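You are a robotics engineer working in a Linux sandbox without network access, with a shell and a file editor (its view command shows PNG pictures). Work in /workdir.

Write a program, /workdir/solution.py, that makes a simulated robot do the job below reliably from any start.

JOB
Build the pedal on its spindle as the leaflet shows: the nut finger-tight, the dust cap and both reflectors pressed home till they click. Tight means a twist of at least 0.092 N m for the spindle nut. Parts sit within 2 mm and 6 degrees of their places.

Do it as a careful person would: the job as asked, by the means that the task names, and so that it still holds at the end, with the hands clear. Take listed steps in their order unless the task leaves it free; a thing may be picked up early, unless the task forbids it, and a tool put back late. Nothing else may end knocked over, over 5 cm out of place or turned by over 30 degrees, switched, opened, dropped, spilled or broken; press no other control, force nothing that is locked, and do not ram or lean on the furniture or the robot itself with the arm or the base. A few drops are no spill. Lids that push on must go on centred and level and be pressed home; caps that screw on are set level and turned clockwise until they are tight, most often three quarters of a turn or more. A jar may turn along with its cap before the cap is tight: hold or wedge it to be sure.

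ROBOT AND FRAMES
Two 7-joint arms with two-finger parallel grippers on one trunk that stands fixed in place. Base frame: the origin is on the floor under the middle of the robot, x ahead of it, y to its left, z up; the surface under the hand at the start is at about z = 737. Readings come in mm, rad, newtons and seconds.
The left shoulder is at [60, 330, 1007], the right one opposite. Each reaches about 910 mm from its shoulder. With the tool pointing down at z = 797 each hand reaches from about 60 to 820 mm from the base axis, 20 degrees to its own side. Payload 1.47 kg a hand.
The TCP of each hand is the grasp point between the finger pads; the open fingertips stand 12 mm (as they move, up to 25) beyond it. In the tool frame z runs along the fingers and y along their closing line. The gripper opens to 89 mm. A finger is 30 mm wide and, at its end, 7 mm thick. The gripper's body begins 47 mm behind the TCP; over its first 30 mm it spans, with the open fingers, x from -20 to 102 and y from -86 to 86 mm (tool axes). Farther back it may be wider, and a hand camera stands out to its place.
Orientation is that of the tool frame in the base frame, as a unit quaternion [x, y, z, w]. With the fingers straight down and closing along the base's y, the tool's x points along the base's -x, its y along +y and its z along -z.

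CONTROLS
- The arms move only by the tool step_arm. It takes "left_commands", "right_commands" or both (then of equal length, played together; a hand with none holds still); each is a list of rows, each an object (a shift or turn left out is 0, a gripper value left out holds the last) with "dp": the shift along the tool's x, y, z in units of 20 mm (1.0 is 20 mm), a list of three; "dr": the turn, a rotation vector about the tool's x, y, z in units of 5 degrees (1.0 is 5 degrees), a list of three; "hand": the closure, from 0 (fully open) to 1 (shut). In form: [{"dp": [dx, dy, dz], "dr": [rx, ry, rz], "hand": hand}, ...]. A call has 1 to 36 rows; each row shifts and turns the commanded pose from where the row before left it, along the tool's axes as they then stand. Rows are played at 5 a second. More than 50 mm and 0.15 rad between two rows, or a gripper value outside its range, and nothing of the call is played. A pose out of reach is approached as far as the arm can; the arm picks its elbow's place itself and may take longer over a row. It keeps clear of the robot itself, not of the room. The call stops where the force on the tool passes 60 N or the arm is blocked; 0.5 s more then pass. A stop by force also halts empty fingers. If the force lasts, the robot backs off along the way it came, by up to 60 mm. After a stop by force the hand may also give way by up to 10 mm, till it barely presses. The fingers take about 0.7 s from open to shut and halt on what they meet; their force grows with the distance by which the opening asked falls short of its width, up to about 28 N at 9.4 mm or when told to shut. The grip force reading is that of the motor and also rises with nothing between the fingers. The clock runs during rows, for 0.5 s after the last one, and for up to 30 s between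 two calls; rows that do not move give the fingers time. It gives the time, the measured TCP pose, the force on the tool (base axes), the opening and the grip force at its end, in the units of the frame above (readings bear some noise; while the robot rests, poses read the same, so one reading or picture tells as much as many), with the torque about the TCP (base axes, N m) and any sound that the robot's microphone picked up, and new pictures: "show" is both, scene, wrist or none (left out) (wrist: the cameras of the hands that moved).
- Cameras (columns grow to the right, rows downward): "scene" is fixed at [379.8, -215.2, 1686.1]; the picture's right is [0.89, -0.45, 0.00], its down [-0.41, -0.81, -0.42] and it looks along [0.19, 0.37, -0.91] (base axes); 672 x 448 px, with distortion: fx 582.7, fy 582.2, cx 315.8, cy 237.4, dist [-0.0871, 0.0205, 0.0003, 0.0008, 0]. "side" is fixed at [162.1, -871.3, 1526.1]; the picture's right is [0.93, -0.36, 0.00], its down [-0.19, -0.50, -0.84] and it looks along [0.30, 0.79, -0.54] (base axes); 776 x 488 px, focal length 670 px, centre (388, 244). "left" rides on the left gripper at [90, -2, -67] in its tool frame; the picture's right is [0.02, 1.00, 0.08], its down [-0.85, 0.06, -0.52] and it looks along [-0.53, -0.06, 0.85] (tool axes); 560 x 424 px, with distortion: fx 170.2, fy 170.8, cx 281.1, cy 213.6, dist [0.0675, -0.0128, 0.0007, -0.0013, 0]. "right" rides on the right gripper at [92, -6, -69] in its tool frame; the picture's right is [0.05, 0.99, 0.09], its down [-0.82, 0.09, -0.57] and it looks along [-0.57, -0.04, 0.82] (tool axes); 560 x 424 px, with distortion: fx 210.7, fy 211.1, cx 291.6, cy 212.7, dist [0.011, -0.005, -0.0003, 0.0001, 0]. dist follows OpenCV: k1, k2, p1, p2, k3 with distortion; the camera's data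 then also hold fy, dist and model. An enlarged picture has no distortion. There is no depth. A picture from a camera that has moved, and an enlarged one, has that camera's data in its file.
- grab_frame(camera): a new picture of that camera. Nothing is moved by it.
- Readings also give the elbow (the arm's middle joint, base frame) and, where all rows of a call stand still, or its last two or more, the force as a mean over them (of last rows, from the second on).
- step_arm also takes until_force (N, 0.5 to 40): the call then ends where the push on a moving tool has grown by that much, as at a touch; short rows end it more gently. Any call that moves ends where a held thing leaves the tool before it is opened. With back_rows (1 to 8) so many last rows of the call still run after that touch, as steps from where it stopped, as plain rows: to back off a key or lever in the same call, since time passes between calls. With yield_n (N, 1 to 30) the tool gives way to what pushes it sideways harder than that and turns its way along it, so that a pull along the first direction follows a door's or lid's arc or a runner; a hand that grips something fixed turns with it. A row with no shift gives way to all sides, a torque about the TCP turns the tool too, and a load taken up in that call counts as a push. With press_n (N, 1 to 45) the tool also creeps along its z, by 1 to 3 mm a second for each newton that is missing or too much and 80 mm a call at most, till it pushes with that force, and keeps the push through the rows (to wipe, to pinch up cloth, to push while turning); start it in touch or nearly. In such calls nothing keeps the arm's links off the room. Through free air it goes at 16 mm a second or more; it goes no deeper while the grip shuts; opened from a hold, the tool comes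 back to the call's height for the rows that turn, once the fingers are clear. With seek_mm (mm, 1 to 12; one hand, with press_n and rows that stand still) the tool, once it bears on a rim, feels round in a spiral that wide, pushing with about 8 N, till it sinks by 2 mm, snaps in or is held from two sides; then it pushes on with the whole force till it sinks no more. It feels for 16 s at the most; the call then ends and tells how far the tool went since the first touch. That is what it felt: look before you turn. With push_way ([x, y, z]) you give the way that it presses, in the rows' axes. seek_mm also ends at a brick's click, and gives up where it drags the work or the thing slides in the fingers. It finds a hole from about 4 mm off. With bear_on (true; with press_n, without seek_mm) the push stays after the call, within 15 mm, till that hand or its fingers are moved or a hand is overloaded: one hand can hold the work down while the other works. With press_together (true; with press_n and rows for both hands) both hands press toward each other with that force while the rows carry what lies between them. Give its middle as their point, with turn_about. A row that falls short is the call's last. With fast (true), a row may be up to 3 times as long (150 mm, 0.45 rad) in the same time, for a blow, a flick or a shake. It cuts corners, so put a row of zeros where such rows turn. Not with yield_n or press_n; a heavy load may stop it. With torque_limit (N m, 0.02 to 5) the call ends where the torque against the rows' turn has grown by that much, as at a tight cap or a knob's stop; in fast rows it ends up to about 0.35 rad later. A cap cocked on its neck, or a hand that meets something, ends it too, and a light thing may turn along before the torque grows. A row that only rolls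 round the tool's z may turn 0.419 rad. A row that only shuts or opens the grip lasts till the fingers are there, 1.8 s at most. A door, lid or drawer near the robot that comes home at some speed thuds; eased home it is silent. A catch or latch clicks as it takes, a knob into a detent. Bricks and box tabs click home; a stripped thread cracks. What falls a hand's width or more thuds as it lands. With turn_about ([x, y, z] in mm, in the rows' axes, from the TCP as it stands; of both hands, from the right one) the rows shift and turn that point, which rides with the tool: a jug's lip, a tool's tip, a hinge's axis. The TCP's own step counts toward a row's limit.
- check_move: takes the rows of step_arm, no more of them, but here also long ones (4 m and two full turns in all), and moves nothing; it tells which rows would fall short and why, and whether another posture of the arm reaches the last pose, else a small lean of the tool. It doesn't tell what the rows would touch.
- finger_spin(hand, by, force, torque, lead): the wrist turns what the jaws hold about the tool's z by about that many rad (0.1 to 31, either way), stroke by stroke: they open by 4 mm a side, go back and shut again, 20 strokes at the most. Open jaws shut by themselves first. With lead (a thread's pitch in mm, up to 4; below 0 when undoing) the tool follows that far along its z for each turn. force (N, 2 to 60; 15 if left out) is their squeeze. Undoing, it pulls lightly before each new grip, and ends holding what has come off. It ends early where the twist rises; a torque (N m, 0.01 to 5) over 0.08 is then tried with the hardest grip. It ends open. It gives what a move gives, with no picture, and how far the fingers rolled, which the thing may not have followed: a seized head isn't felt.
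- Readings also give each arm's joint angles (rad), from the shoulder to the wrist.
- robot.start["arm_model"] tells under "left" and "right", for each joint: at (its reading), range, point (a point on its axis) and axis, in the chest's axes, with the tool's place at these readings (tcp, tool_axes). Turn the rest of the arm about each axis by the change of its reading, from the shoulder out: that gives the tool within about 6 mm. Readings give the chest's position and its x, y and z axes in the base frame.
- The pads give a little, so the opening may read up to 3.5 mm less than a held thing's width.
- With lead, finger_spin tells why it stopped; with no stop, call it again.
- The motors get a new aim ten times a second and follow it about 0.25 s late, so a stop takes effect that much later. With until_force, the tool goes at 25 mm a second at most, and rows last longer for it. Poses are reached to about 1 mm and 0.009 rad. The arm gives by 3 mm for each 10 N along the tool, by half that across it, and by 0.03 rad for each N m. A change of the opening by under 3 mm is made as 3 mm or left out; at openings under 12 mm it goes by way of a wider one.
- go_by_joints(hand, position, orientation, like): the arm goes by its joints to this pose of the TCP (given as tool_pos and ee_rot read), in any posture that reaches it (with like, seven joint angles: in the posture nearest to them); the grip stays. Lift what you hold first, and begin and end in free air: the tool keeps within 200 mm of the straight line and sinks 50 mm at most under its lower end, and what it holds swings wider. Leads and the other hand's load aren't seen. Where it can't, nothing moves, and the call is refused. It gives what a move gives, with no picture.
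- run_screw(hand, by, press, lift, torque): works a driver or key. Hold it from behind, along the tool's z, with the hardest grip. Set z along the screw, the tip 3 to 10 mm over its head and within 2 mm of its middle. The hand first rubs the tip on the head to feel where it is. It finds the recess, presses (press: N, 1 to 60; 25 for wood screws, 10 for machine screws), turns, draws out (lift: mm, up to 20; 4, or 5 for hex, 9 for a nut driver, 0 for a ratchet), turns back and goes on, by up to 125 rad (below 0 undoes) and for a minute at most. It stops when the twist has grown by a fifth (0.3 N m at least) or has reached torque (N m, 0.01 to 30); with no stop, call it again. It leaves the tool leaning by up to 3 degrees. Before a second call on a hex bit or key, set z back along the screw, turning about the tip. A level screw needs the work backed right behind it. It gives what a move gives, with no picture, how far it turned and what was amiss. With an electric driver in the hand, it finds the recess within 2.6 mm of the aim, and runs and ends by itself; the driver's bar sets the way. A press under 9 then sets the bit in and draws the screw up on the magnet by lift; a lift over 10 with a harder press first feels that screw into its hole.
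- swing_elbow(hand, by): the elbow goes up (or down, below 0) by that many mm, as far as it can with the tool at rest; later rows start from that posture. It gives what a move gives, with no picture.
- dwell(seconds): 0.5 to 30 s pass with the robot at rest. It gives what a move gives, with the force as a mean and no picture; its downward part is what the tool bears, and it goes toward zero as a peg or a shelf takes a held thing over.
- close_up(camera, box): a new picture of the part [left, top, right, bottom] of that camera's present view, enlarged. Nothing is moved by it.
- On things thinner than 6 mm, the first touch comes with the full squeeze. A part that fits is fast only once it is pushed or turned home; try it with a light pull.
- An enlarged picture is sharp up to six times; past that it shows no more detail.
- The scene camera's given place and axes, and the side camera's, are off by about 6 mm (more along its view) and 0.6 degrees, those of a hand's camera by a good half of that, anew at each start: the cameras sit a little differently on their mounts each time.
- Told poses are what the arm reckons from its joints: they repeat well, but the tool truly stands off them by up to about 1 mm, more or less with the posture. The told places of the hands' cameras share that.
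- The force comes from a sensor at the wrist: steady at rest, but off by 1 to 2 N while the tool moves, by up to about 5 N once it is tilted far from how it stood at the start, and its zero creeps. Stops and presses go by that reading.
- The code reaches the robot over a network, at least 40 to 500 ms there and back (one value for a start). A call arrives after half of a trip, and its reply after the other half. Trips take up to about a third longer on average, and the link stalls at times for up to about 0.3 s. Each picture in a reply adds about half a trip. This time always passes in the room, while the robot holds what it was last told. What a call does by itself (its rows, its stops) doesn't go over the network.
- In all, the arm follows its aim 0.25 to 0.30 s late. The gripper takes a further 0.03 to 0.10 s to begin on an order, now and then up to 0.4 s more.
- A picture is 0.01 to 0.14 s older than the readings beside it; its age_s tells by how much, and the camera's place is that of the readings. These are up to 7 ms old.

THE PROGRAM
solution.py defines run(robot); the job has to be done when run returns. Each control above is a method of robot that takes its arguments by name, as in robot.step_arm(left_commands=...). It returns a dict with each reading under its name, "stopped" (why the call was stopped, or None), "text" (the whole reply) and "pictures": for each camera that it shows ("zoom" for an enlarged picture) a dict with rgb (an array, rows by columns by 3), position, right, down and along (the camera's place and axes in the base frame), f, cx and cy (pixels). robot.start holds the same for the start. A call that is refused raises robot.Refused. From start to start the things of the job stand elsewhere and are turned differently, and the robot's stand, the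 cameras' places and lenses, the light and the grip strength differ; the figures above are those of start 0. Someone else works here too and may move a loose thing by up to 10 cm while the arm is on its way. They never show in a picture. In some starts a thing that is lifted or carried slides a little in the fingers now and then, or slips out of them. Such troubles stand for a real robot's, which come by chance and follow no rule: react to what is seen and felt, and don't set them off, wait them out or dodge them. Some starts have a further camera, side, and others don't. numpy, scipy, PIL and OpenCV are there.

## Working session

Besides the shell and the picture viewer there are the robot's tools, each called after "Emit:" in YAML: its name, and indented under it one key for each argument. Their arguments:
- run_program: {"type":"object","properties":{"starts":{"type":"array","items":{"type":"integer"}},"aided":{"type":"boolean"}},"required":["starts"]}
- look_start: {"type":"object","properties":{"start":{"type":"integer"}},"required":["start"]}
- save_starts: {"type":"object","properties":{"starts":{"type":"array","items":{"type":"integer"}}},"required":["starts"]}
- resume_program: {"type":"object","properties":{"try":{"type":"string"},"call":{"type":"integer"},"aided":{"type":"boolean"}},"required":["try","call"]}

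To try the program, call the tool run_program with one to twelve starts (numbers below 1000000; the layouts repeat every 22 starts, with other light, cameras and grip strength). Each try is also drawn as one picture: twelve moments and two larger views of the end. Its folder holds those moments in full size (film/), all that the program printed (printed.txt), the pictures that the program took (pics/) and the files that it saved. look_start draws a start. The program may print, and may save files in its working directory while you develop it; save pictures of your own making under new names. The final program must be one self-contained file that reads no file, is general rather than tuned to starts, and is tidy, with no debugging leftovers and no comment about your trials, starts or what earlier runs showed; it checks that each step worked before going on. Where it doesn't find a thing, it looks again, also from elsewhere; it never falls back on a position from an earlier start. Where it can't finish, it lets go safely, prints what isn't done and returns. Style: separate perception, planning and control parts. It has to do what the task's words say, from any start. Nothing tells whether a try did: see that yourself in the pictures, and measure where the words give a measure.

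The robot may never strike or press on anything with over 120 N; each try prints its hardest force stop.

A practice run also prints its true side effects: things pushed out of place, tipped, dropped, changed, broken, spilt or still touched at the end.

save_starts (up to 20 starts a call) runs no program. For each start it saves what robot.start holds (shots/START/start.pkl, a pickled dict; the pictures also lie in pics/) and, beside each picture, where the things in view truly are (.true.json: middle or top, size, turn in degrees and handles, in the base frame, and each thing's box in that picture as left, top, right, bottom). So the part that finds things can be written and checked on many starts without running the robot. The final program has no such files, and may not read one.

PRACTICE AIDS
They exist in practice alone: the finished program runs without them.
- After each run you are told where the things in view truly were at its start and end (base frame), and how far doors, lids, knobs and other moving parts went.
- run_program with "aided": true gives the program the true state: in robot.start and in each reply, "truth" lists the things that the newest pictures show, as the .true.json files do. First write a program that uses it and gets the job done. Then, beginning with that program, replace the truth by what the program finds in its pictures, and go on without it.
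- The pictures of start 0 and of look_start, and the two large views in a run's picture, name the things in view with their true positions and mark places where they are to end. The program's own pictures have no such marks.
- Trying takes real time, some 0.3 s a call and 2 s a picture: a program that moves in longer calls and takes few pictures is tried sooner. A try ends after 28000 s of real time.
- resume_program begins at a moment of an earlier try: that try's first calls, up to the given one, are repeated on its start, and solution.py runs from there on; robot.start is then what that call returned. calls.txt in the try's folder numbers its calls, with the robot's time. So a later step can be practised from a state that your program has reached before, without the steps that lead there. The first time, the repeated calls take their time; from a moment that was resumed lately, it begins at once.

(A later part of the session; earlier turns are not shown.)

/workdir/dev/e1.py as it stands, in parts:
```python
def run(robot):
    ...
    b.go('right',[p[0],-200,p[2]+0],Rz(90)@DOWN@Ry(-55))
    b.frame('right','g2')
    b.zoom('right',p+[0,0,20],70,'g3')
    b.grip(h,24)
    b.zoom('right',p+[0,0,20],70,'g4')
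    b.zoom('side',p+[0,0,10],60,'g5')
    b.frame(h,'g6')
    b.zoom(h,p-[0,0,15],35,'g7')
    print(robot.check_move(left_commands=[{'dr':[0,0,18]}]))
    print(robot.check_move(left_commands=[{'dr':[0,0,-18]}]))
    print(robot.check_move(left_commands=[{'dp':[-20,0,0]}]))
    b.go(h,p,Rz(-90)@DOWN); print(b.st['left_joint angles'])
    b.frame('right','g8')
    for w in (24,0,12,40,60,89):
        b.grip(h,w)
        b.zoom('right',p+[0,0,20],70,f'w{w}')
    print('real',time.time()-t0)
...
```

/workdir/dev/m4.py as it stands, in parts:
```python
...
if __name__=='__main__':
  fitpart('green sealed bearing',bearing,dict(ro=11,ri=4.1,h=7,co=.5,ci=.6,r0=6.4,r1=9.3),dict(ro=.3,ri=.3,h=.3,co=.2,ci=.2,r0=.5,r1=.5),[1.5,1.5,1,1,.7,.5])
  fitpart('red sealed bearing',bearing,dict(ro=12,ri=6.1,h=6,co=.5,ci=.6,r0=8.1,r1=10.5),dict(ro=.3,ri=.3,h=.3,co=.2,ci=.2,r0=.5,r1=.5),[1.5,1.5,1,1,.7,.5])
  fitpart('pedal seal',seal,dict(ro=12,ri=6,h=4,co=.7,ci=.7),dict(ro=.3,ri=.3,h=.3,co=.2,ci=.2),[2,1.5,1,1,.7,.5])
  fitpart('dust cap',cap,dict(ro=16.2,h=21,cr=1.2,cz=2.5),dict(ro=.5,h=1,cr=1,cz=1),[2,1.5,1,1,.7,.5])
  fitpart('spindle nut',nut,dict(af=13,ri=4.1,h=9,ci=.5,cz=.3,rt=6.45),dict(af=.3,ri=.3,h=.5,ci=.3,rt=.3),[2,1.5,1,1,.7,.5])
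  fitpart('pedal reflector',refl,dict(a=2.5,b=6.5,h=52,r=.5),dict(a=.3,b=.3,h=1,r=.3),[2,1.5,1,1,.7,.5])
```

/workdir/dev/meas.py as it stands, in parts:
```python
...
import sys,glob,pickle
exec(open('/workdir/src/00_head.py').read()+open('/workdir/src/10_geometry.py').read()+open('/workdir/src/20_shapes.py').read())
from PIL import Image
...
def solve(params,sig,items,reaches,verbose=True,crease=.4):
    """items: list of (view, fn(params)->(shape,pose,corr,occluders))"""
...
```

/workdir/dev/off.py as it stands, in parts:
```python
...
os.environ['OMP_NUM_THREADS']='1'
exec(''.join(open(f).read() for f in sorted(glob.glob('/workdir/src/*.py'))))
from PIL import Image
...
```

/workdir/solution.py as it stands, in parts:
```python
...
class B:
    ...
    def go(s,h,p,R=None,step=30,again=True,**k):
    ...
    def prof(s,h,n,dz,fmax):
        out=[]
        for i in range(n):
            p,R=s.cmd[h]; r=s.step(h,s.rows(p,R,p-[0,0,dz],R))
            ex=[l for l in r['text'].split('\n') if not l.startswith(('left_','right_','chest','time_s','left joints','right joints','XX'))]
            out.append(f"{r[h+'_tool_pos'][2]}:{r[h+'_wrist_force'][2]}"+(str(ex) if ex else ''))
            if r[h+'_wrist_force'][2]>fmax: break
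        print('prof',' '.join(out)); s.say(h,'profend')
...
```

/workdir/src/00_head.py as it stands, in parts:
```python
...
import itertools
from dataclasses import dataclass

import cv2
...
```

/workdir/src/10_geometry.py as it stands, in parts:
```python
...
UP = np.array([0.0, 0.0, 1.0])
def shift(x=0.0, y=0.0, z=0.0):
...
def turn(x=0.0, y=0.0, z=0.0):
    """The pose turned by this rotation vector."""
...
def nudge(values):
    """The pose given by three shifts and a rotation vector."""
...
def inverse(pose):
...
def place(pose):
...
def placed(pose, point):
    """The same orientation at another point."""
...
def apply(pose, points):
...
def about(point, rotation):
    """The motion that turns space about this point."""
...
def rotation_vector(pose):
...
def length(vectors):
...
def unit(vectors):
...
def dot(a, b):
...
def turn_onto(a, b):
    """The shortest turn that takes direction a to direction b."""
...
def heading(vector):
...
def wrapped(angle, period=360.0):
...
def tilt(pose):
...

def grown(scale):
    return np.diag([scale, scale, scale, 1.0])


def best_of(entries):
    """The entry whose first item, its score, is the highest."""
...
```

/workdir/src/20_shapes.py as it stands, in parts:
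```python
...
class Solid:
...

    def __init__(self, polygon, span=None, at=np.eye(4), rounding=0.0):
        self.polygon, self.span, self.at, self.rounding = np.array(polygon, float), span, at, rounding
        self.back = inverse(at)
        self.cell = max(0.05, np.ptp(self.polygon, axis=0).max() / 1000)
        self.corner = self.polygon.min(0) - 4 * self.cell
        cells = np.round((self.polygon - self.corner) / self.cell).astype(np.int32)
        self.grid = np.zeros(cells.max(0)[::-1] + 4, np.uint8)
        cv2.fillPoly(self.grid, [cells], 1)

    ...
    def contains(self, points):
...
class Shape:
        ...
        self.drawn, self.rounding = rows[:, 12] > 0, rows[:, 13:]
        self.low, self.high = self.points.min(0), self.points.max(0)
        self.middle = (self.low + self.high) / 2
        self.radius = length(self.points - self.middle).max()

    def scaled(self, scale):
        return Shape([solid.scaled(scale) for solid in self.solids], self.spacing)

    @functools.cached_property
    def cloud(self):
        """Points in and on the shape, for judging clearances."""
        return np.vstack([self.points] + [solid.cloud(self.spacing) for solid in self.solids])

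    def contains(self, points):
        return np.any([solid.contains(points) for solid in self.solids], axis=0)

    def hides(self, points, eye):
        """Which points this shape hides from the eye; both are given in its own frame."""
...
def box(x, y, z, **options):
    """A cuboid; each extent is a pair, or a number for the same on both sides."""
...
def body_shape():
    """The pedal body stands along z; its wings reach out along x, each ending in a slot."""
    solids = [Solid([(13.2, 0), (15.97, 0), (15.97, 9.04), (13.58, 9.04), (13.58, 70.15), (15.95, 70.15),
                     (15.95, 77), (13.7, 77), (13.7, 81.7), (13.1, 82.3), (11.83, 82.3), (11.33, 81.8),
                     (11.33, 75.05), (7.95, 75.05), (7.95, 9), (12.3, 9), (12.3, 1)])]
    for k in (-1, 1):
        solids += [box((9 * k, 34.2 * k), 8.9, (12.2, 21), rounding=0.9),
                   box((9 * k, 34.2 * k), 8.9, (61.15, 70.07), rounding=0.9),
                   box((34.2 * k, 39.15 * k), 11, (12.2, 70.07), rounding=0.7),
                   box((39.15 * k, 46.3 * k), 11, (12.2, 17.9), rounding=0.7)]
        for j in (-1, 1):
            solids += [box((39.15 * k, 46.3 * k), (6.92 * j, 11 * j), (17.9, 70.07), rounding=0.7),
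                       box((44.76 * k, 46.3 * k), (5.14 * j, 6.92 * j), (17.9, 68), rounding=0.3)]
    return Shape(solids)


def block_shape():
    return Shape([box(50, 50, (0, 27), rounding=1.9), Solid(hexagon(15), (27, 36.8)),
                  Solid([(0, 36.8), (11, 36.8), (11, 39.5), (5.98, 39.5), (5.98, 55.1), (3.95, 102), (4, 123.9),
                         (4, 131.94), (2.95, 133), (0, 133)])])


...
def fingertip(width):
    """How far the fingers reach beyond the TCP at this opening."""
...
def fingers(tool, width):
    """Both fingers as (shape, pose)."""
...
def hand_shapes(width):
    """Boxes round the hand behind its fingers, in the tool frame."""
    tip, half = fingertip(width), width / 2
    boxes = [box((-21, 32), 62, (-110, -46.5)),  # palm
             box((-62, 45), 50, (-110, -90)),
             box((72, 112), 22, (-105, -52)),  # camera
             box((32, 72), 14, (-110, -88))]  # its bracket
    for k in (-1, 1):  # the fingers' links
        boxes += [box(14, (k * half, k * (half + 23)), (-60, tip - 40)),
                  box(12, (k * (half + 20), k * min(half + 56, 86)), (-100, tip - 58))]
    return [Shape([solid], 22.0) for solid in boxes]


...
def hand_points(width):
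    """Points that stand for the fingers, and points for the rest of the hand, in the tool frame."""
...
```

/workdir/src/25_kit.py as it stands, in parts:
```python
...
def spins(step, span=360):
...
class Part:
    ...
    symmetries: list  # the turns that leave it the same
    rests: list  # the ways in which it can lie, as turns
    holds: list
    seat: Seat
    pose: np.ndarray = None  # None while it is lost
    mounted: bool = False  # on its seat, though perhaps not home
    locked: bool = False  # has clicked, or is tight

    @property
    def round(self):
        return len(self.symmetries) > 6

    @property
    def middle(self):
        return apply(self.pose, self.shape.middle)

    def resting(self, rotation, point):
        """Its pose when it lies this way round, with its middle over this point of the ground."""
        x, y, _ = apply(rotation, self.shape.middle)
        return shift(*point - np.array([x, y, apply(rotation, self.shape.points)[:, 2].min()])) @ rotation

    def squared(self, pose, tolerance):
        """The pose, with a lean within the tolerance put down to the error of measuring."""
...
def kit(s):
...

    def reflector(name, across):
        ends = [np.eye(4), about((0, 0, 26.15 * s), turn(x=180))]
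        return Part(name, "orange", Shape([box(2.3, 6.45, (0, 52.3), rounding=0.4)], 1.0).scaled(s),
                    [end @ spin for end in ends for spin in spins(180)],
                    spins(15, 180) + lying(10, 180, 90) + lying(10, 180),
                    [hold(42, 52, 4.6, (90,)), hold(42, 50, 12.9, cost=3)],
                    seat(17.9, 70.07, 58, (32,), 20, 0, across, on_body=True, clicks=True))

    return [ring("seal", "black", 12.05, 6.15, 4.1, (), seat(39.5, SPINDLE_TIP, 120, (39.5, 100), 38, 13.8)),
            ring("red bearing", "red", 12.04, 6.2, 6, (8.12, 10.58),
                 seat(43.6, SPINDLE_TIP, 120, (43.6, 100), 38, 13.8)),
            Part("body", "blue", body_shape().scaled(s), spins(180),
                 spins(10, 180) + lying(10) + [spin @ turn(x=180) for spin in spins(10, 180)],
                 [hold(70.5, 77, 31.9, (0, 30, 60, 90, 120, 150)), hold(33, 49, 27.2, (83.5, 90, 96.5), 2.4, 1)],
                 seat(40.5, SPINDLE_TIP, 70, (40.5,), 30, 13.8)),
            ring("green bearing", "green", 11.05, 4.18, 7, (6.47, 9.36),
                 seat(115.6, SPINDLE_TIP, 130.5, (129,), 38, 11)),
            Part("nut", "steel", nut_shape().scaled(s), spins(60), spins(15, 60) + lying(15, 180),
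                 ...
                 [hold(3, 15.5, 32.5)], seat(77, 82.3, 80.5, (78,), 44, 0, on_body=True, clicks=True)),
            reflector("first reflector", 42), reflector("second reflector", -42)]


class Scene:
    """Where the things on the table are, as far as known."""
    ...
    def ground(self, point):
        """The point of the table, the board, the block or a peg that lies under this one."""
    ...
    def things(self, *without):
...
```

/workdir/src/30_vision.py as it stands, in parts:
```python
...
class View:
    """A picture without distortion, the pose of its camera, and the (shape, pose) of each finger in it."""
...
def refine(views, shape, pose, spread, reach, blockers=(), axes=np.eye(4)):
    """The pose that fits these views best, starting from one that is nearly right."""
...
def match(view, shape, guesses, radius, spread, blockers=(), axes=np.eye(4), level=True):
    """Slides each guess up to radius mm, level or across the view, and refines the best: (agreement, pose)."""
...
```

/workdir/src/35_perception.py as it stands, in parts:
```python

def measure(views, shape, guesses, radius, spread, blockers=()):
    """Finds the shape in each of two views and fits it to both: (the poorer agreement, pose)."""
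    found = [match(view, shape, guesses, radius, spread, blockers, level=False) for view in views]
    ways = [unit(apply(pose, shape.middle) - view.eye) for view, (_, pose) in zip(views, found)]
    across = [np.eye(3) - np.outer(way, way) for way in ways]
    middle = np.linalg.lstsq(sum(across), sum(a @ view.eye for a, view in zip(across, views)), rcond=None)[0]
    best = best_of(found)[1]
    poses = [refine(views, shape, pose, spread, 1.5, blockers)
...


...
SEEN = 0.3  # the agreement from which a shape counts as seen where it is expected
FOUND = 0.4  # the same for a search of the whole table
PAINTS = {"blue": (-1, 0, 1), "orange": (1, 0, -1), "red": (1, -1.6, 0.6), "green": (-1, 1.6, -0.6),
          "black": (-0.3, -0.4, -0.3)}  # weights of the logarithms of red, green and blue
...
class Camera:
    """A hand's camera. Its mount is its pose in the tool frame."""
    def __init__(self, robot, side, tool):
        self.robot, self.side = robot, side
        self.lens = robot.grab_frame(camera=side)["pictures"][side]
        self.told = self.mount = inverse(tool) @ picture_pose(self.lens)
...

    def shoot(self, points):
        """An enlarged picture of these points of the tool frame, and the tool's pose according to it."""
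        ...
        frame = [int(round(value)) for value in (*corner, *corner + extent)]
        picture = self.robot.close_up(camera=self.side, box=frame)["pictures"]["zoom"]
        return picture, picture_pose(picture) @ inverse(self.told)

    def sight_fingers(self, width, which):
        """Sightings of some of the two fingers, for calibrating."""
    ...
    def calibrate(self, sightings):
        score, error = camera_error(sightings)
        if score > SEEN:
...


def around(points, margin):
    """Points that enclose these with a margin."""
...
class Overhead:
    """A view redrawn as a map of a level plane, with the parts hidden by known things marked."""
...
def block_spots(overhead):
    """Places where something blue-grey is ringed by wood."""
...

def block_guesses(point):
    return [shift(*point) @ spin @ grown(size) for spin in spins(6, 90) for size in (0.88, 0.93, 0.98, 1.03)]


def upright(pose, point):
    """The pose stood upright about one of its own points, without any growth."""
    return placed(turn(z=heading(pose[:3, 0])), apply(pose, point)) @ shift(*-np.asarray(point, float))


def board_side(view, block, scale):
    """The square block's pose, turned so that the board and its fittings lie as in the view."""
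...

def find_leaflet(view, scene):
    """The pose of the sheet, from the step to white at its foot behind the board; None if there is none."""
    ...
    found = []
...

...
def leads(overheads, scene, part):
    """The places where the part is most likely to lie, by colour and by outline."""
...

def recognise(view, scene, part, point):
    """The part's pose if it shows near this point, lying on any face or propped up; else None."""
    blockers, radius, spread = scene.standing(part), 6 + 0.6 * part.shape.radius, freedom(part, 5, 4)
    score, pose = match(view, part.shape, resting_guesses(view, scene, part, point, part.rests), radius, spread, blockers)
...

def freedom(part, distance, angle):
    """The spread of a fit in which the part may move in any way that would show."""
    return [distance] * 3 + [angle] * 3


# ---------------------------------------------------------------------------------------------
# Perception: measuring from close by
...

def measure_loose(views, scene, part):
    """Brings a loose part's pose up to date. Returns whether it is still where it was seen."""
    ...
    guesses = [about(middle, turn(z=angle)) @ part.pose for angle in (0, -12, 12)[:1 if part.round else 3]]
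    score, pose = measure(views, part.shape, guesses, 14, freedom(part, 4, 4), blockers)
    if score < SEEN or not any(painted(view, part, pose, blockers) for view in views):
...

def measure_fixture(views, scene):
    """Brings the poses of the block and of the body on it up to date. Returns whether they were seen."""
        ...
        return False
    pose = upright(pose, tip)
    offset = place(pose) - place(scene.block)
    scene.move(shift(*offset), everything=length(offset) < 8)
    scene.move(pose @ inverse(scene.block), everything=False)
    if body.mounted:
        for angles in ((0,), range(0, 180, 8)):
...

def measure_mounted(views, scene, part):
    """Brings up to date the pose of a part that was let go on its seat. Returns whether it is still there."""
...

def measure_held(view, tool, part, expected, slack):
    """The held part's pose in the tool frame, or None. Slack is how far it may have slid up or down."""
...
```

```bash
cd /workdir && cat > src/40_planning.py <<'E'


# ---------------------------------------------------------------------------------------------
# Planning: reach, clearance and routes
# ---------------------------------------------------------------------------------------------

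DOWN = turn(y=180)
EYE = np.array([90.0, 0.0, -67.0])  # about where a hand's camera sits in the tool frame
STANDOFF = 30.0  # how far the open hand backs off along its fingers
# Room kept (sideways, underneath) round the fingers, the hand, and the middle line of the arm.
TIGHT = (1.4, 0.6), (8, 5), (62, 58)
ROOMY = (6, 0.6), (20, 18), (85, 80)
TRAVEL = (14, 14), (20, 18), (85, 80)


def carried(tools, points):
    """These points of the tool frame for each of many tool poses."""
    tools = np.float32(tools)
    return np.float32(points) @ tools[:, :3, :3].transpose(0, 2, 1) + tools[:, None, :3, 3]


def posture(shoulder, tools):
    """Where the forearm ends for these tool poses, and how far the last joint is off its middle."""
    x, y, z, tcp = np.moveaxis(tools[..., :3, :], -1, 0)
    behind = tcp - 247 * z
    inward = unit((shoulder - behind) * [1, 1, 0])
    inward = inward - (z - UP) * (dot(z, inward) / np.maximum(1 - z[..., 2], 1e-6))[..., None]
    return behind + 76 * inward, np.degrees(np.arctan2(-dot(inward, y), -dot(inward, x)))


def effort(shoulder, tools, rise):
    """How awkward these tool poses are, if the hand is also to rise from them; infinite where out of reach."""
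    wrist, twist = posture(shoulder, tools)
    stretch = np.maximum(length(wrist - shoulder), length(wrist + rise * UP - shoulder))
    under, roll, drop = np.degrees(np.arcsin(np.clip(-np.moveaxis(tools[..., 2, :3], -1, 0), -1, 1)))
    cost = (((90 - drop) / 35) ** 2 + (np.maximum(under, 0) / 25) ** 2 + (roll / 6) ** 2 + (twist / 100) ** 2
            + (np.maximum(stretch - 610, 0) / 25) ** 2 + (np.maximum(330 - stretch, 0) / 60) ** 2)
    return np.where((stretch < 644) & (drop > 24) & (abs(twist) < 150) & (abs(roll) < 14), cost, np.inf)


class Room:
    """The scene as maps of heights. A hand that is above them all can also rise straight up."""

    def __init__(self, scene, *without):
        self.table = scene.table
        self.points = np.vstack([apply(pose, shape.cloud) for shape, pose in scene.things(*without)])
        self.corner, self.reliefs = self.points[:, :2].min(0) - 120, {}

    def heights(self, points, margin):
        """The height of the tallest thing within the margin of each point."""
        cell = max(1.0, margin / 6)
        if margin not in self.reliefs:
            cells = ((self.points[:, :2] - self.corner) / cell).astype(int)
            relief = np.full(cells.max(0) + int(120 / cell), self.table, np.float32)
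            np.maximum.at(relief, tuple(cells.T), np.float32(self.points[:, 2]))
            ticks = np.arange(-6, 7) * cell
            self.reliefs[margin] = cv2.dilate(relief, np.uint8(np.hypot(ticks, ticks[:, None]) < margin + 0.1))
        relief = self.reliefs[margin]
        cells = ((points[..., :2] - np.float32(self.corner)) / np.float32(cell)).astype(np.int32)
        return relief[cells[..., 0].clip(0, len(relief) - 1), cells[..., 1].clip(0, relief.shape[1] - 1)]

    def lift(self, shoulder, tools, opening, margins, load=()):
        """How far each tool pose must rise for the arm, the hand and the points of its load to be clear."""
        jaws, hand = hand_points(round(opening))
        wrist = posture(shoulder, tools)[0]
        forearm = wrist[:, None] + unit(shoulder - wrist)[:, None] * np.arange(0, 201, 40)[:, None]
        arm = np.hstack([carried(tools, np.outer([-150, -180, -215, -247], UP)), forearm])
        groups = carried(tools, np.vstack([jaws, *load])), carried(tools, hand), arm
        return np.max([(self.heights(points, side) - points[..., 2]).max(1) + under
                       for points, (side, under) in zip(groups, margins)], axis=0)

    def crowding(self, shoulder, tools, opening):
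        """The cost of working this close to other things; infinite where the hand would touch them."""
        costs, free = np.full(len(tools), np.inf), np.arange(len(tools))
        for back in (0, STANDOFF):
            free = free[self.lift(shoulder, tools[free] @ shift(z=-back), opening, TIGHT) <= 0]
        sight = carried(tools[free], np.linspace(UP * 20, EYE, 20)[4:])
        costs[free] = (0.12 * self.lift(shoulder, tools[free], opening, ROOMY).clip(0, 20)
                       + (self.heights(sight, 6) > sight[..., 2] + 15).mean(1))
        return costs


def sweep(shoulder, start, end, twist=0.0, step=30.0):
    """Poses on the straight line from start to end, turning the way round that the last joint allows.

    Twist is about how far that joint is off its middle at the start.
    """
    ends = []
    for pose, hint in ((start, twist), (end, 0.0)):
        lean = turn_onto(-UP, pose[:3, 2])
        natural = heading(apply(pose, -247 * UP) - shoulder) + hint
        facing = natural + wrapped(heading(pose[:3, 0] @ lean[:3, :3]) - natural)
        ends.append(np.array([*place(pose), *rotation_vector(lean), facing]))
    change = ends[1] - ends[0]
    count = int(max(length(change[:3]), 3.8 * (length(change[3:6]) + abs(change[6]))) / step) + 1
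    return [nudge(values) @ turn(z=values[6] + 180) @ DOWN for values in np.linspace(*ends, count + 1)]


def route(room, shoulder, start, end, opening, load, twist):
    """The corners of a way to the end: straight if that is clear, else up, across and down."""
    tools = np.array(sweep(shoulder, start, end, twist, 8))
    lift = room.lift(shoulder, tools, opening, TRAVEL, load)
    if length((place(end) - place(start))[:2]) > 110:  # far enough to meet something that has been moved
        lowest = carried(tools, np.vstack([*hand_points(round(opening)), *load]))[..., 2].min(1)
        lift = np.maximum(lift, room.table + 110 - lowest)
    if lift.max() <= 0:
        return [end]
    height = (tools[:, 2, 3] + lift).max() + 2
    return [shift(z=max(height - pose[2, 3], 3)) @ pose for pose in (start, end) if pose[2, 3] < height] + [end]


def viewpoints(room, shoulder, tool, opening, load):
    """Two poses above this one and side by side, from which its camera sees what the fingers are to meet."""
    sideways = unit(tool[:3, 1] * [1, 1, 0])
    options = []
    for back, middle, half in itertools.product((30, 0, 60), (0, -30, 30, -60, 60), (40, 28)):
        offsets = back * np.cross(sideways, UP) + np.outer(middle + np.linspace(-half, half, 9), sideways)
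        tools = np.array([shift(*offset) @ tool for offset in offsets])
        rise = max(30, room.lift(shoulder, tools, opening, TRAVEL, load).max() + 1)
        pair = shift(z=rise) @ tools[[0, -1]]
        stretch = length(posture(shoulder, pair)[0] - shoulder).max()
        options.append((half - rise - abs(back - 30) - 1.5 * abs(middle) - 20 * max(stretch - 640, 0), pair))
    return best_of(options)[1]


def overview(x, y, table):
    """The pose from which a hand's camera looks down on the table round this place."""
    return shift(x, y, table + 420) @ turn(z=180) @ DOWN @ turn(y=25) @ shift(*-EYE)


def parking(shoulder):
    side = np.sign(shoulder[1])
    return shift(*shoulder + [300, 130 * side, 30]) @ turn(z=180 + 20 * side) @ DOWN


# ---------------------------------------------------------------------------------------------
# Planning: grips, pushes and detours
# ---------------------------------------------------------------------------------------------

LEANS = sorted({sign * lean for sign in (-1, 1) for lean in (0, 5, 10, *np.arange(15, 60, 7.5), *range(60, 151, 15))})


@dataclass(eq=False)
class Grip:
    frame: np.ndarray  # the tool's pose in the part's frame
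    width: float
    opening: float
    cost: float


@dataclass(eq=False)
class Plan:
    cost: float
    side: str
    grip: Grip
    end: np.ndarray  # the tool's pose where it lets go, or where it touches
    height: float = None  # of the part above its home there; None if it is only put down for a new grip


def finger_frame(height, spin, lean, across, back, width):
    """The tool's pose that puts the point at this height on a part's axis so far across and back on the fingers."""
    return shift(z=height) @ turn(z=spin) @ DOWN @ turn(y=lean) @ shift(-across, 0, back - fingertip(width))


@functools.cache
def grips_on(part):
    """All the ways in which the open hand fits round the part, each with a cost for a poor hold."""
    grips = []
    for hold in part.holds:
        opening, middle = max(hold.width + 2 * hold.gap, 13), np.mean(hold.heights)
        line = np.linspace(*hold.heights, 15) - middle
        for spin, lean, across, back in itertools.product(hold.headings, LEANS, (0, -7, 7, -13, 13),
                                                          (1.2, 2.7, 4.5, 7.5, 12)):
            x, z = across + line * np.sin(np.radians(lean)), back + line * np.cos(np.radians(lean))
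            beyond = np.column_stack([abs(x) - 12.06, 3.84 - z])
            inset = 2.5 - length(np.maximum(beyond, 0)) - np.minimum(beyond.max(1), 0)  # from the pad's rim
            if (inset > 0).mean() < 0.35:
                continue
            frame = finger_frame(middle, spin, lean, across, back, hold.width)
            local = apply(inverse(frame), part.shape.points[::5])
            if not (part.shape.contains(apply(frame, hand_points(round(opening + 1))[0])).any()
                    or any(((local > b.low - 4) & (local < b.high + 4)).all(1).any() for b in hand_shapes(round(opening)))):
                grips.append(Grip(frame, hold.width, opening, hold.cost + 3 * np.exp(-inset.clip(0) / 4).mean()))
    return grips


def pushes_on(part):
    """The ways of setting the fingers' ends or corners just above the part's top."""
    grips = []
    for lean in np.radians([lean for lean in LEANS if abs(lean) < 55]):
        frame = finger_frame(part.shape.high[2] + 3, 0, np.degrees(lean), -12 * np.sign(lean) - 4 * np.sin(lean),
                             4 - 4 * np.cos(lean), part.seat.opening)
        grips.append(Grip(frame, 0, part.seat.opening + 5, 0.5 * bool(lean)))
    return grips


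def aim(scene, part, held, tool, height):
    """The tool's pose, close to this one, that holds the part upright at this height above its home."""
    home = scene.home(part) @ shift(z=height)
    held = max((held @ s for s in part.symmetries), key=lambda h: np.trace((inverse(home) @ tool @ h)[:3, :3]))
    if not part.keyed:
        home = placed(turn_onto((tool @ held)[:3, 2], UP) @ tool @ held, place(home))
    return home @ inverse(held)


class Planner:
    def __init__(self, scene, shoulders):
        self.scene, self.shoulders, self.failures = scene, shoulders, []

    def avoid(self, side, tool):
        """Makes later plans prefer other poses to this one."""
        self.failures.append((side, tool))

    def rate(self, room, side, grips, poses, rise):
        """For each grip: its lowest cost on a part in any of these poses, and which pose that is."""
        if not grips:
            return np.zeros(0), np.zeros(0, int)
        shoulder, openings = self.shoulders[side], np.array([grip.opening for grip in grips])
        tools = np.array(poses) @ np.array([grip.frame for grip in grips])[:, None]
        costs = effort(shoulder, tools, rise)
        for failed in (tool for hand, tool in self.failures if hand == side):
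            alike = dot(tools[..., :3, :3], failed[:3, :3]).sum(-1) > 2.8
            costs += 2.0 * (alike & (length(tools[..., :3, 3] - place(failed)) < 40))
        for opening in set(openings):
            chosen = np.isfinite(costs) & (openings == opening)[:, None]
            costs[chosen] += np.concatenate([room.crowding(shoulder, batch, opening)
                                             for batch in np.array_split(tools[chosen], chosen.sum() // 500 + 1)])
        return costs.min(1), costs.argmin(1)

    def pickings(self, room, side, part, grips, pose):
        """The grips by which this hand can take the part from a pose, with the cost of that added."""
        costs, which = self.rate(room, side, grips, [pose @ s for s in part.symmetries], 110)
        return [replace(grip, frame=part.symmetries[k] @ grip.frame, cost=grip.cost + cost)
                for grip, cost, k in zip(grips, costs, which) if np.isfinite(cost)]

    def mountings(self, room, side, part, grips):
        """The plans that take the part, held by one of these grips, onto its seat."""
        plans = []
        for rank, height in enumerate(part.seat.release):
            poses = [self.scene.home(part) @ shift(z=height) @ s for s in (part.symmetries if part.keyed else spins(15))]
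            costs, which = self.rate(room, side, grips, poses, part.seat.mouth - height + 20)
            plans += [Plan(grip.cost + cost + 5 * rank, side, grip, poses[k] @ grip.frame, height)
                      for grip, cost, k in zip(grips, costs, which) if np.isfinite(cost)]
        return plans

    def free_spots(self, room, part):
        """A few places on the bare table, well apart from everything and from each other."""
        spots = np.array([(x, y, room.table) for x in range(420, 701, 20) for y in range(-340, 341, 20)])
        spots = spots[room.heights(spots, min(part.shape.radius + 45, 100)) < room.table + 1]
        chosen = []
        for spot in sorted(spots, key=lambda spot: length(spot[:2] - [500, 0])):
            if all(length(spot - other) > 150 for other in chosen):
                chosen.append(spot)
        return chosen[:4]

    def detours(self, room, part, starts):
        """The plans that put the part down where a new grip gets further with it."""
        endings = {side: [replace(plan.grip, cost=plan.cost) for plan in self.mountings(room, side, part, grips_on(part))]
                   for side in self.shoulders}
        rests = [rest for rest in part.rests if tilt(rest) < 100][::3]
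        plans = []
        for spot, rest in itertools.product(self.free_spots(room, part), rests):
            pose = part.resting(rest, spot)
            onward = min([grip.cost for side in endings
                          for grip in self.pickings(room, side, part, endings[side], pose)] + [30])
            for side, grips in starts.items():
                poses = [pose @ s for s in part.symmetries]
                costs, which = self.rate(room, side, grips, poses, 110)
                plans += [Plan(grip.cost + cost + onward + 4, side, grip, poses[k] @ grip.frame)
                          for grip, cost, k in zip(grips, costs, which) if np.isfinite(cost)]
        return plans

    def transfer(self, part, side, held=None):
        """The best way to get the part to its seat or nearer to it, or None. Side is the hand now in use."""
        room = Room(self.scene, part)
        starts = {side: [held]} if held else {
            hand: self.pickings(room, hand, part, grips_on(part), part.pose) for hand in self.shoulders}
        plans = [plan for hand, grips in starts.items() for plan in self.mountings(room, hand, part, grips)]
        if all(plan.cost > 14 for plan in plans):
            plans += self.detours(room, part, starts)
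        return cheapest(plans, side)

    def touch(self, part, side, grips, poses):
        """The best way to bring a hand to a mounted part by one of these grips, or None."""
        room, plans = Room(self.scene, part), []
        for hand in self.shoulders:
            costs, which = self.rate(room, hand, grips, poses, part.seat.mouth + 10)
            plans += [Plan(grip.cost + cost, hand, grip, poses[k] @ grip.frame)
                      for grip, cost, k in zip(grips, costs, which) if np.isfinite(cost)]
        return cheapest(plans, side)

    def push(self, part, side):
        turns = [turn(z=a + b) for a in (0, 180) for b in (0, -20, 20, -40, 40)] if part.keyed else spins(15)
        return self.touch(part, side, pushes_on(part), [self.scene.home(part) @ s for s in turns])

    def tighten(self, nut, side):
        width = nut.holds[0].width
        grip = Grip(finger_frame(2.5, 0, 0, 0, 0, width), width, width + 9, 0)
        pose = placed(upright(nut.pose, np.zeros(3)), place(self.scene.home(nut)))
        return self.touch(nut, side, [grip], [pose @ s for s in nut.symmetries])

    def swivel(self, body, side, angle):
        """How to take the mounted body by its collar, so as to turn it by this angle."""
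        width = body.holds[0].width
        grip = Grip(finger_frame(body.holds[0].heights[0], 0, 0, 0, 5, width), width, width + 10, 0)
        plan = self.touch(body, side, [grip], [body.pose @ turn(z=angle / 2) @ s for s in body.symmetries])
        return plan and replace(plan, end=about(place(body.pose), turn(z=-angle / 2)) @ plan.end)


def cheapest(plans, side):
    return min(plans, key=lambda plan: plan.cost + 0.5 * (plan.side != side), default=None)
E
cat > src/50_control.py <<'E'


# ---------------------------------------------------------------------------------------------
# Control
# ---------------------------------------------------------------------------------------------

class Setback(Exception):
    """A step went wrong in a way that another attempt may mend."""


def rows_through(start, poses):
    """The rows of step_arm that lead through these poses."""
    steps = [inverse(a) @ b for a, b in zip([start, *poses], poses)]
    return [{"dp": (place(step) / 20).tolist(), "dr": (rotation_vector(step) / 5).tolist()} for step in steps]


def straight(start, end, step):
    """Poses that lead straight to the end, at most step mm and a few degrees apart."""
    offset, rotation = place(end) - place(start), rotation_vector(inverse(start) @ end)
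    count = int(max(length(offset) / step, length(rotation) / min(step, 8))) + 1
    return [shift(*offset * t) @ start @ turn(*rotation * t) for t in np.arange(1, count + 1) / count]


class Arm:
    """One arm with its gripper. Its pose is the one that the tool was last told to take."""

    def __init__(self, robot, side):
        self.robot, self.side, self.reply = robot, side, robot.start
        model = robot.start["arm_model"][side]
        self.shoulder = np.add(robot.start["chest position"], model["point"][0])
        self.sense = -np.sign(np.dot(model["axis"][6], model["tool_axes"][2]))
        self.pose, self.clicked = self.measured, False

    def read(self, name):
        return np.array(self.reply[f"{self.side}_{name}"], float)

    @property
    def measured(self):
        return shift(*self.read("tool_pos")) @ turn(*Rotation.from_quat(self.read("ee_rot")).as_rotvec(degrees=True))

    @property
    def force(self):
        return self.read("wrist_force")

    @property
    def width(self):
        return float(self.read("gripper_width"))

    @property
    def twist(self):
        return self.sense * np.degrees(self.read("joint angles")[6])

    def note(self, reply):
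        self.reply = reply
        self.clicked |= bool(re.search(r"heard:.*(click|snap)", reply["text"]))

    def play(self, poses, **options):
        """Goes through the poses, one in each row. Returns whether nothing stopped it."""
        for first in range(0, len(poses), 36):
            batch = poses[first:first + 36]
            self.note(self.robot.step_arm(**{f"{self.side}_commands": rows_through(self.pose, batch)}, **options))
            if self.reply["stopped"] or "out of reach" in self.reply["text"]:
                self.pose = self.measured
                return False
            self.pose = batch[-1]
        return True

    def can_play(self, poses):
        poses = poses[::-(len(poses) // 36 + 1)][::-1]
        return "fall short" not in self.robot.check_move(**{f"{self.side}_commands": rows_through(self.pose, poses)})["text"]

    def move(self, pose, step=8.0, **options):
        return self.play(straight(self.pose, pose, step), **options)

    def reached(self, pose):
        """Whether the freely moving tool is at this pose. If not, later moves start from where it is."""
        error = inverse(pose) @ self.measured
        if length(place(error)) < 1.2 and length(rotation_vector(error)) < 0.8:
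            return True
        self.pose = self.measured
        return False

    def approach(self, pose):
        """Moves slowly to the pose, and backs off if it touches something on the way."""
        start = self.pose
        if not self.move(pose, 4, until_force=5):
            self.move(start)
            raise Setback("the hand met something on its way in")

    def grip(self, width):
        self.note(self.robot.step_arm(**{f"{self.side}_commands": [{"hand": float(np.clip(1 - width / 89, 0, 1))}, {}, {}]}))

    def press(self, depth, force, step, to_click=False):
        """Goes down in steps, by this depth or till it pushes this hard, and eases off. Returns how far it sank.

        The arm is springy and pushes sideways too, so each step gives way to the sideways load.
        """
        start, zero, load, sunk = self.pose, self.force, np.zeros(3), 0.0
        self.clicked = False
        while load[2] < force and sunk < depth - 0.5 and not (to_click and self.clicked):
            down = min(step, max(depth - sunk + load[2], 1.8), max(force - load[2], 1.8))
            going = self.move(shift(*np.clip(0.25 * load[:2], -2, 2), -down) @ self.pose)
            load, sunk = self.force - zero, start[2, 3] - self.measured[2, 3]
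            if not going or self.measured[2, 3] - self.pose[2, 3] > 60:
                break
        self.move(placed(start, place(self.measured)))
        return sunk

    def press_hardest(self):
        """Pushes along the fingers with all the force that the arm allows, and eases off."""
        start = self.pose
        self.play([start] * 20, press_n=45, yield_n=2)
        self.pose = placed(start, place(self.measured))

    def work_free(self, pivot, zero):
        """Lifts what is held off its place, rocking it about the pivot under a light pull if it sticks."""
        start, rise, angle = self.pose, 4.5, 0.0
        for _ in range(30):
            if not self.move(shift(z=rise) @ about(pivot, turn(*start[:3, 0] * angle)) @ start):
                return False
            pull, risen = zero[2] - self.force[2], apply(self.measured @ inverse(start), pivot)[2] - pivot[2]
            if risen > 8:
                return True
            rise += np.clip((4.3 - pull) / 1.2, -2, 4)
            angle = np.copysign(min(abs(angle) + 2.5, 11), -angle) if pull > 2.2 else 0.0
        return False

    def spin(self, angle, torque, lead):
        """Screws on what is between the fingers. Returns whether the twist rose to this torque."""
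        self.note(self.robot.finger_spin(hand=self.side, by=angle, force=15, torque=torque, lead=lead))
        self.pose = self.measured
        return "rose to the torque" in self.reply["text"]
E
cat > src/60_job.py <<'E'


# ---------------------------------------------------------------------------------------------
# The job: moving about and looking
# ---------------------------------------------------------------------------------------------

TABLE = 737.0  # its rough height, till the cameras have measured it
OVERVIEWS = [(600, 120), (600, -120), (560, 320), (560, -320), (480, 0), (690, 170), (690, -170)]
NUT_TORQUE, NUT_LEAD = 0.13, 1.25  # N m, well over the 0.092 asked for; mm a turn


class Worker:
    """The two arms with their cameras. One works at a time while the other is parked."""

    def __init__(self, robot):
        self.arms = {side: Arm(robot, side) for side in ("left", "right")}
        self.cameras = {side: Camera(robot, side, arm.pose) for side, arm in self.arms.items()}
        self.arm = self.arms["right"]
        self.scene = self.planner = None
        self.part = self.grip = None  # what the working hand holds, and how

    @property
    def load(self):
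        return [apply(inverse(self.grip.frame), self.part.shape.points)] if self.part else []

    def check_hold(self):
        if self.part and self.arm.width < self.grip.width - min(3.5, self.grip.width / 2):
            part, self.part = self.part, None
            part.pose = None
            raise Setback(f"the {part.name} is not in the fingers")

    def travel(self, pose):
        """Takes the working hand to a pose, over whatever is in the way."""
        arm = self.arm
        for _ in range(4):
            corners = [pose] if self.scene is None else route(
                Room(self.scene, self.part), arm.shoulder, arm.pose, pose, arm.width, self.load, arm.twist)
            arm.play(self.way_through(corners) + [pose])
            self.check_hold()
            if arm.reached(pose):
                return
        raise Setback(f"the {arm.side} hand did not get where it was sent")

    def way_through(self, corners):
        arm, poses = self.arm, []
        for start, end in zip([arm.pose, *corners], corners):
            poses += sweep(arm.shoulder, start, end, 0.0 if poses else arm.twist)
        return poses[1:]

    def use(self, side):
        """Makes this the working hand."""
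        if side != self.arm.side:
            self.travel(parking(self.arm.shoulder))
            self.arm = self.arms[side]
        camera = self.cameras[side]
        for x, y in ((560, 300), (600, 120), (500, 420)):
            if camera.calibrated:
                break
            self.travel(overview(x, np.copysign(y, self.arm.shoulder[1]), TABLE))
            self.arm.grip(24)
            sightings = camera.sight_fingers(self.arm.width, (0, 1))
            self.arm.grip(89)
            camera.calibrate(sightings + [s for k in (0, 1) for s in camera.sight_fingers(self.arm.width, (k,))])

    def look(self, points):
        arm, camera = self.arm, self.cameras[self.arm.side]
        picture, arm.pose = camera.shoot(apply(inverse(arm.pose), points))
        blockers = fingers(arm.pose, arm.width) + [(shape, arm.pose) for shape in hand_shapes(round(arm.width))[:5]]
        return View(picture, arm.pose @ camera.mount, blockers)

    def look_twice(self, tool, points):
        """Two views of the points from above this pose of the tool."""
        arm, views = self.arm, []
        pair = viewpoints(Room(self.scene, self.part), arm.shoulder, tool, arm.width, self.load)
        for pose in sorted(pair, key=lambda pose: length(place(pose) - place(arm.pose))):
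            self.travel(pose)
            views.append(self.look(points))
            if self.part:
                views[-1].blockers.append((self.part.shape, arm.pose @ inverse(self.grip.frame)))
        return views

    def look_at_fixture(self, tool):
        scene = self.scene
        views = self.look_twice(tool, around(apply(scene.block, scene.block_shape.points), 8))
        if not measure_fixture(views, scene):
            self.planner.avoid(self.arm.side, tool)
            self.find_board(*place(scene.block)[:2] * [0, 1] + [600, 0])
            raise Setback("the spindle did not show where it was")
        return views

    def hover(self, x, y):
        """Takes a camera high above this place."""
        beyond = y * np.sign(self.arm.shoulder[1]) < -130
        self.use(("left" if y > 0 else "right") if beyond and not self.part else self.arm.side)
        self.travel(overview(x, y, TABLE))
        if not self.part and self.arm.width < 85:
            self.arm.grip(89)

    def map_table(self, low, high, height, cell):
        corners = [(x, y, height) for x in (low[0], high[0]) for y in (low[1], high[1])]
        return Overhead(self.look(corners), low, high, height, cell)

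    def survey(self):
        """Finds the spindle's block, and from two views of it the height of the table and the kit's size."""
        self.use("left")
        for x, y in OVERVIEWS:
            self.hover(x, y)
            overhead = self.map_table((x - 220, y - 400), (x + 300, y + 300), TABLE + 38, 3)
            for point in block_spots(overhead):
                first = sight_block(self.look(around([point, point + 50 * UP], 95)), point - 26 * UP)
                if first is None:
                    continue
                self.travel(overview(x, y - np.copysign(240, y or -self.arm.shoulder[1]), TABLE))
                second = sight_block(self.look(around([point, point + 50 * UP], 95)), place(first[1]))
                if second is not None:
                    block, scale = size_block([first, second])
                    self.scene = Scene(board_side(overhead.view, block, scale), scale)
                    self.planner = Planner(self.scene, {side: arm.shoulder for side, arm in self.arms.items()})
                    return
        raise Setback("the spindle was not found")

    def find_board(self, x, y):
        """Looks from above this place whether the board has moved."""
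        self.hover(x, y)
        track_block(self.look(around(place(self.scene.block), 150)), self.scene)

    def search(self):
        """Looks for the parts whose places are not known, from one place after another."""
        scene, here = self.scene, place(self.arm.pose)[:2]
        for x, y in sorted(OVERVIEWS, key=lambda spot: length(spot - here)):
            self.find_board(x, y)
            if scene.leaflet is None:
                scene.leaflet = find_leaflet(self.look(around(apply(scene.block, [(230, -220, 0), (230, 220, 0)]), 90)), scene)
            overheads = [self.map_table((x + a, y + b), (x + a + 310, y + b + 410), scene.table + 15, 0.8)
                         for a in (-250, 25) for b in (-390, -20)]
            for part in scene.parts:
                for point in leads(overheads, scene, part) if part.pose is None else ():
                    part.pose = recognise(self.look(around(point, 1.3 * part.shape.radius + 10)), scene, part, point)
                    if part.pose is not None:
                        break
            if all(part.pose is not None for part in scene.parts):
                return


# ---------------------------------------------------------------------------------------------
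# The job: building the pedal
# ---------------------------------------------------------------------------------------------

class Builder(Worker):
    def adopt(self, plan):
        if plan is None:
            raise Setback("no hand can get at it")
        self.use(plan.side)
        return plan

    def pick(self, part):
        """Measures the loose part from close by, grips it and lifts it off its place."""
        scene, sighted = self.scene, None
        for _ in range(8):
            plan = self.adopt(self.planner.transfer(part, self.arm.side))
            arm, tool = self.arm, part.pose @ plan.grip.frame
            if sighted and sighted[0] is arm and length(rotation_vector(inverse(sighted[1]) @ tool)) < 35:
                break
            corners = [shift(z=110) @ tool, tool, shift(z=110) @ tool, shift(z=20) @ plan.end, plan.end]
            if not arm.can_play(self.way_through(corners)):
                self.planner.avoid(arm.side, plan.end if arm.can_play(self.way_through(corners[:3])) else tool)
                continue
            arm.grip(plan.grip.opening)
            if not measure_loose(self.look_twice(tool, around(part.middle, part.shape.radius + 16)), scene, part):
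                part.pose = None
                self.planner.avoid(arm.side, tool)
                raise Setback(f"the {part.name} is no longer where it was seen")
            sighted = arm, tool
        else:
            raise Setback("no grip was settled on")
        arm.grip(plan.grip.opening)
        self.travel(tool @ shift(z=-STANDOFF))
        self.planner.avoid(arm.side, tool)
        arm.approach(tool)
        zero = arm.force
        arm.grip(0)
        if abs(arm.width - plan.grip.width + 0.5) > 2.5 or not arm.work_free(place(part.pose), zero):
            arm.move(tool)
            self.let_go(plan.grip)
            raise Setback(f"the {part.name} did not come away in the fingers")
        self.part, self.grip = part, plan.grip
        self.check_hold()

    def let_go(self, grip):
        self.arm.grip(grip.opening)
        if self.part:
            self.part.pose, self.part = self.arm.pose @ inverse(grip.frame), None
        self.arm.move(self.arm.pose @ shift(z=-STANDOFF))

    def look_at_held(self, slack):
        """Measures how the part sits in the fingers."""
        part, held = self.part, inverse(self.grip.frame)
        view = self.look(around(apply(self.arm.pose @ held, part.shape.points), 14))
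        held = measure_held(view, self.arm.pose, part, held, slack)
        if held is not None:
            self.grip = replace(self.grip, frame=inverse(held))

    def put_down(self, tool):
        """Sets the held part on the table, where this pose of the tool would about have it."""
        part, rest = self.part, tool @ inverse(self.grip.frame)
        self.travel(shift(z=25) @ tool)
        self.look_at_held(2)
        self.arm.approach(shift(z=7) @ rest @ self.grip.frame)
        self.arm.press(16, 2, 1.8)
        self.let_go(self.grip)
        part.pose = part.squared(part.pose, 12)

    def insert(self, part, plan):
        """Sets the held part onto its seat, by sight and then by feel, and lets go."""
        scene, arm, seat = self.scene, self.arm, part.seat

        def above(height):
            return aim(scene, part, inverse(self.grip.frame), plan.end, seat.mouth + height)

        self.look_at_fixture(above(0))
        self.look_at_held(2)
        slack = 2
        for miss in (0, 0, 0.7, -0.7, 1.4, -1.4):
            self.travel(above(7))
            self.look_at_held(slack)
            arm.move(shift(*miss * np.cross(UP, arm.pose[:3, 1])) @ above(2.5))
            height = seat.mouth + 2.5 - arm.press(min(9, seat.mouth + 3.5 - plan.height), 4, 1.8)
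            if height < seat.mouth - 1.5 and height > plan.height:
                height -= arm.press(height - plan.height + 1, 7, 4)
            self.check_hold()
            if height < seat.caught:
                part.mounted, part.locked = True, False
                self.let_go(self.grip)
                return
            arm.move(above(7))
            if height > seat.mouth - 1.5:  # it stood on the rim, which tells how far it reaches down
                self.grip, slack = replace(self.grip, frame=shift(z=height - seat.mouth + 0.3) @ self.grip.frame), 0.1
        self.planner.avoid(arm.side, plan.end)
        raise Setback(f"the {part.name} did not go on")

    def push(self, part, plan):
        """Presses a mounted part down with the ends of the fingers."""
        arm, home = self.arm, self.scene.home(part)
        proud = apply(part.pose, part.shape.points)[:, 2].max() - apply(home, part.shape.high)[2]
        tool = shift(*place(home) - place(plan.end @ inverse(plan.grip.frame)) + proud * UP) @ plan.end
        clear = shift(z=max(part.seat.mouth - proud, 10)) @ tool
        arm.grip(part.seat.opening)
        self.travel(clear)
        self.planner.avoid(arm.side, plan.end)
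        arm.approach(tool)
        arm.press(proud + 9, part.seat.force, 3.5, part.seat.clicks)
        if part.seat.clicks and part.seat.force > 40 and not arm.clicked:
            arm.press_hardest()
        part.locked = arm.clicked
        arm.move(shift(z=clear[2, 3] - arm.pose[2, 3]) @ arm.pose)

    def tighten(self, nut, plan):
        """Runs the nut down its thread till the twist is reached."""
        arm, home = self.arm, self.scene.home(nut)
        lowest = placed(plan.end, apply(home, place(plan.grip.frame)))
        tool = shift(z=max(nut.pose[2, 3] - home[2, 3], 0)) @ lowest
        arm.grip(plan.grip.opening)
        self.travel(shift(z=15) @ tool)
        arm.approach(tool)
        for _ in range(5):
            nut.locked = arm.spin(31, NUT_TORQUE, NUT_LEAD)
            if nut.locked or arm.pose[2, 3] < lowest[2, 3] - 0.5:
                break
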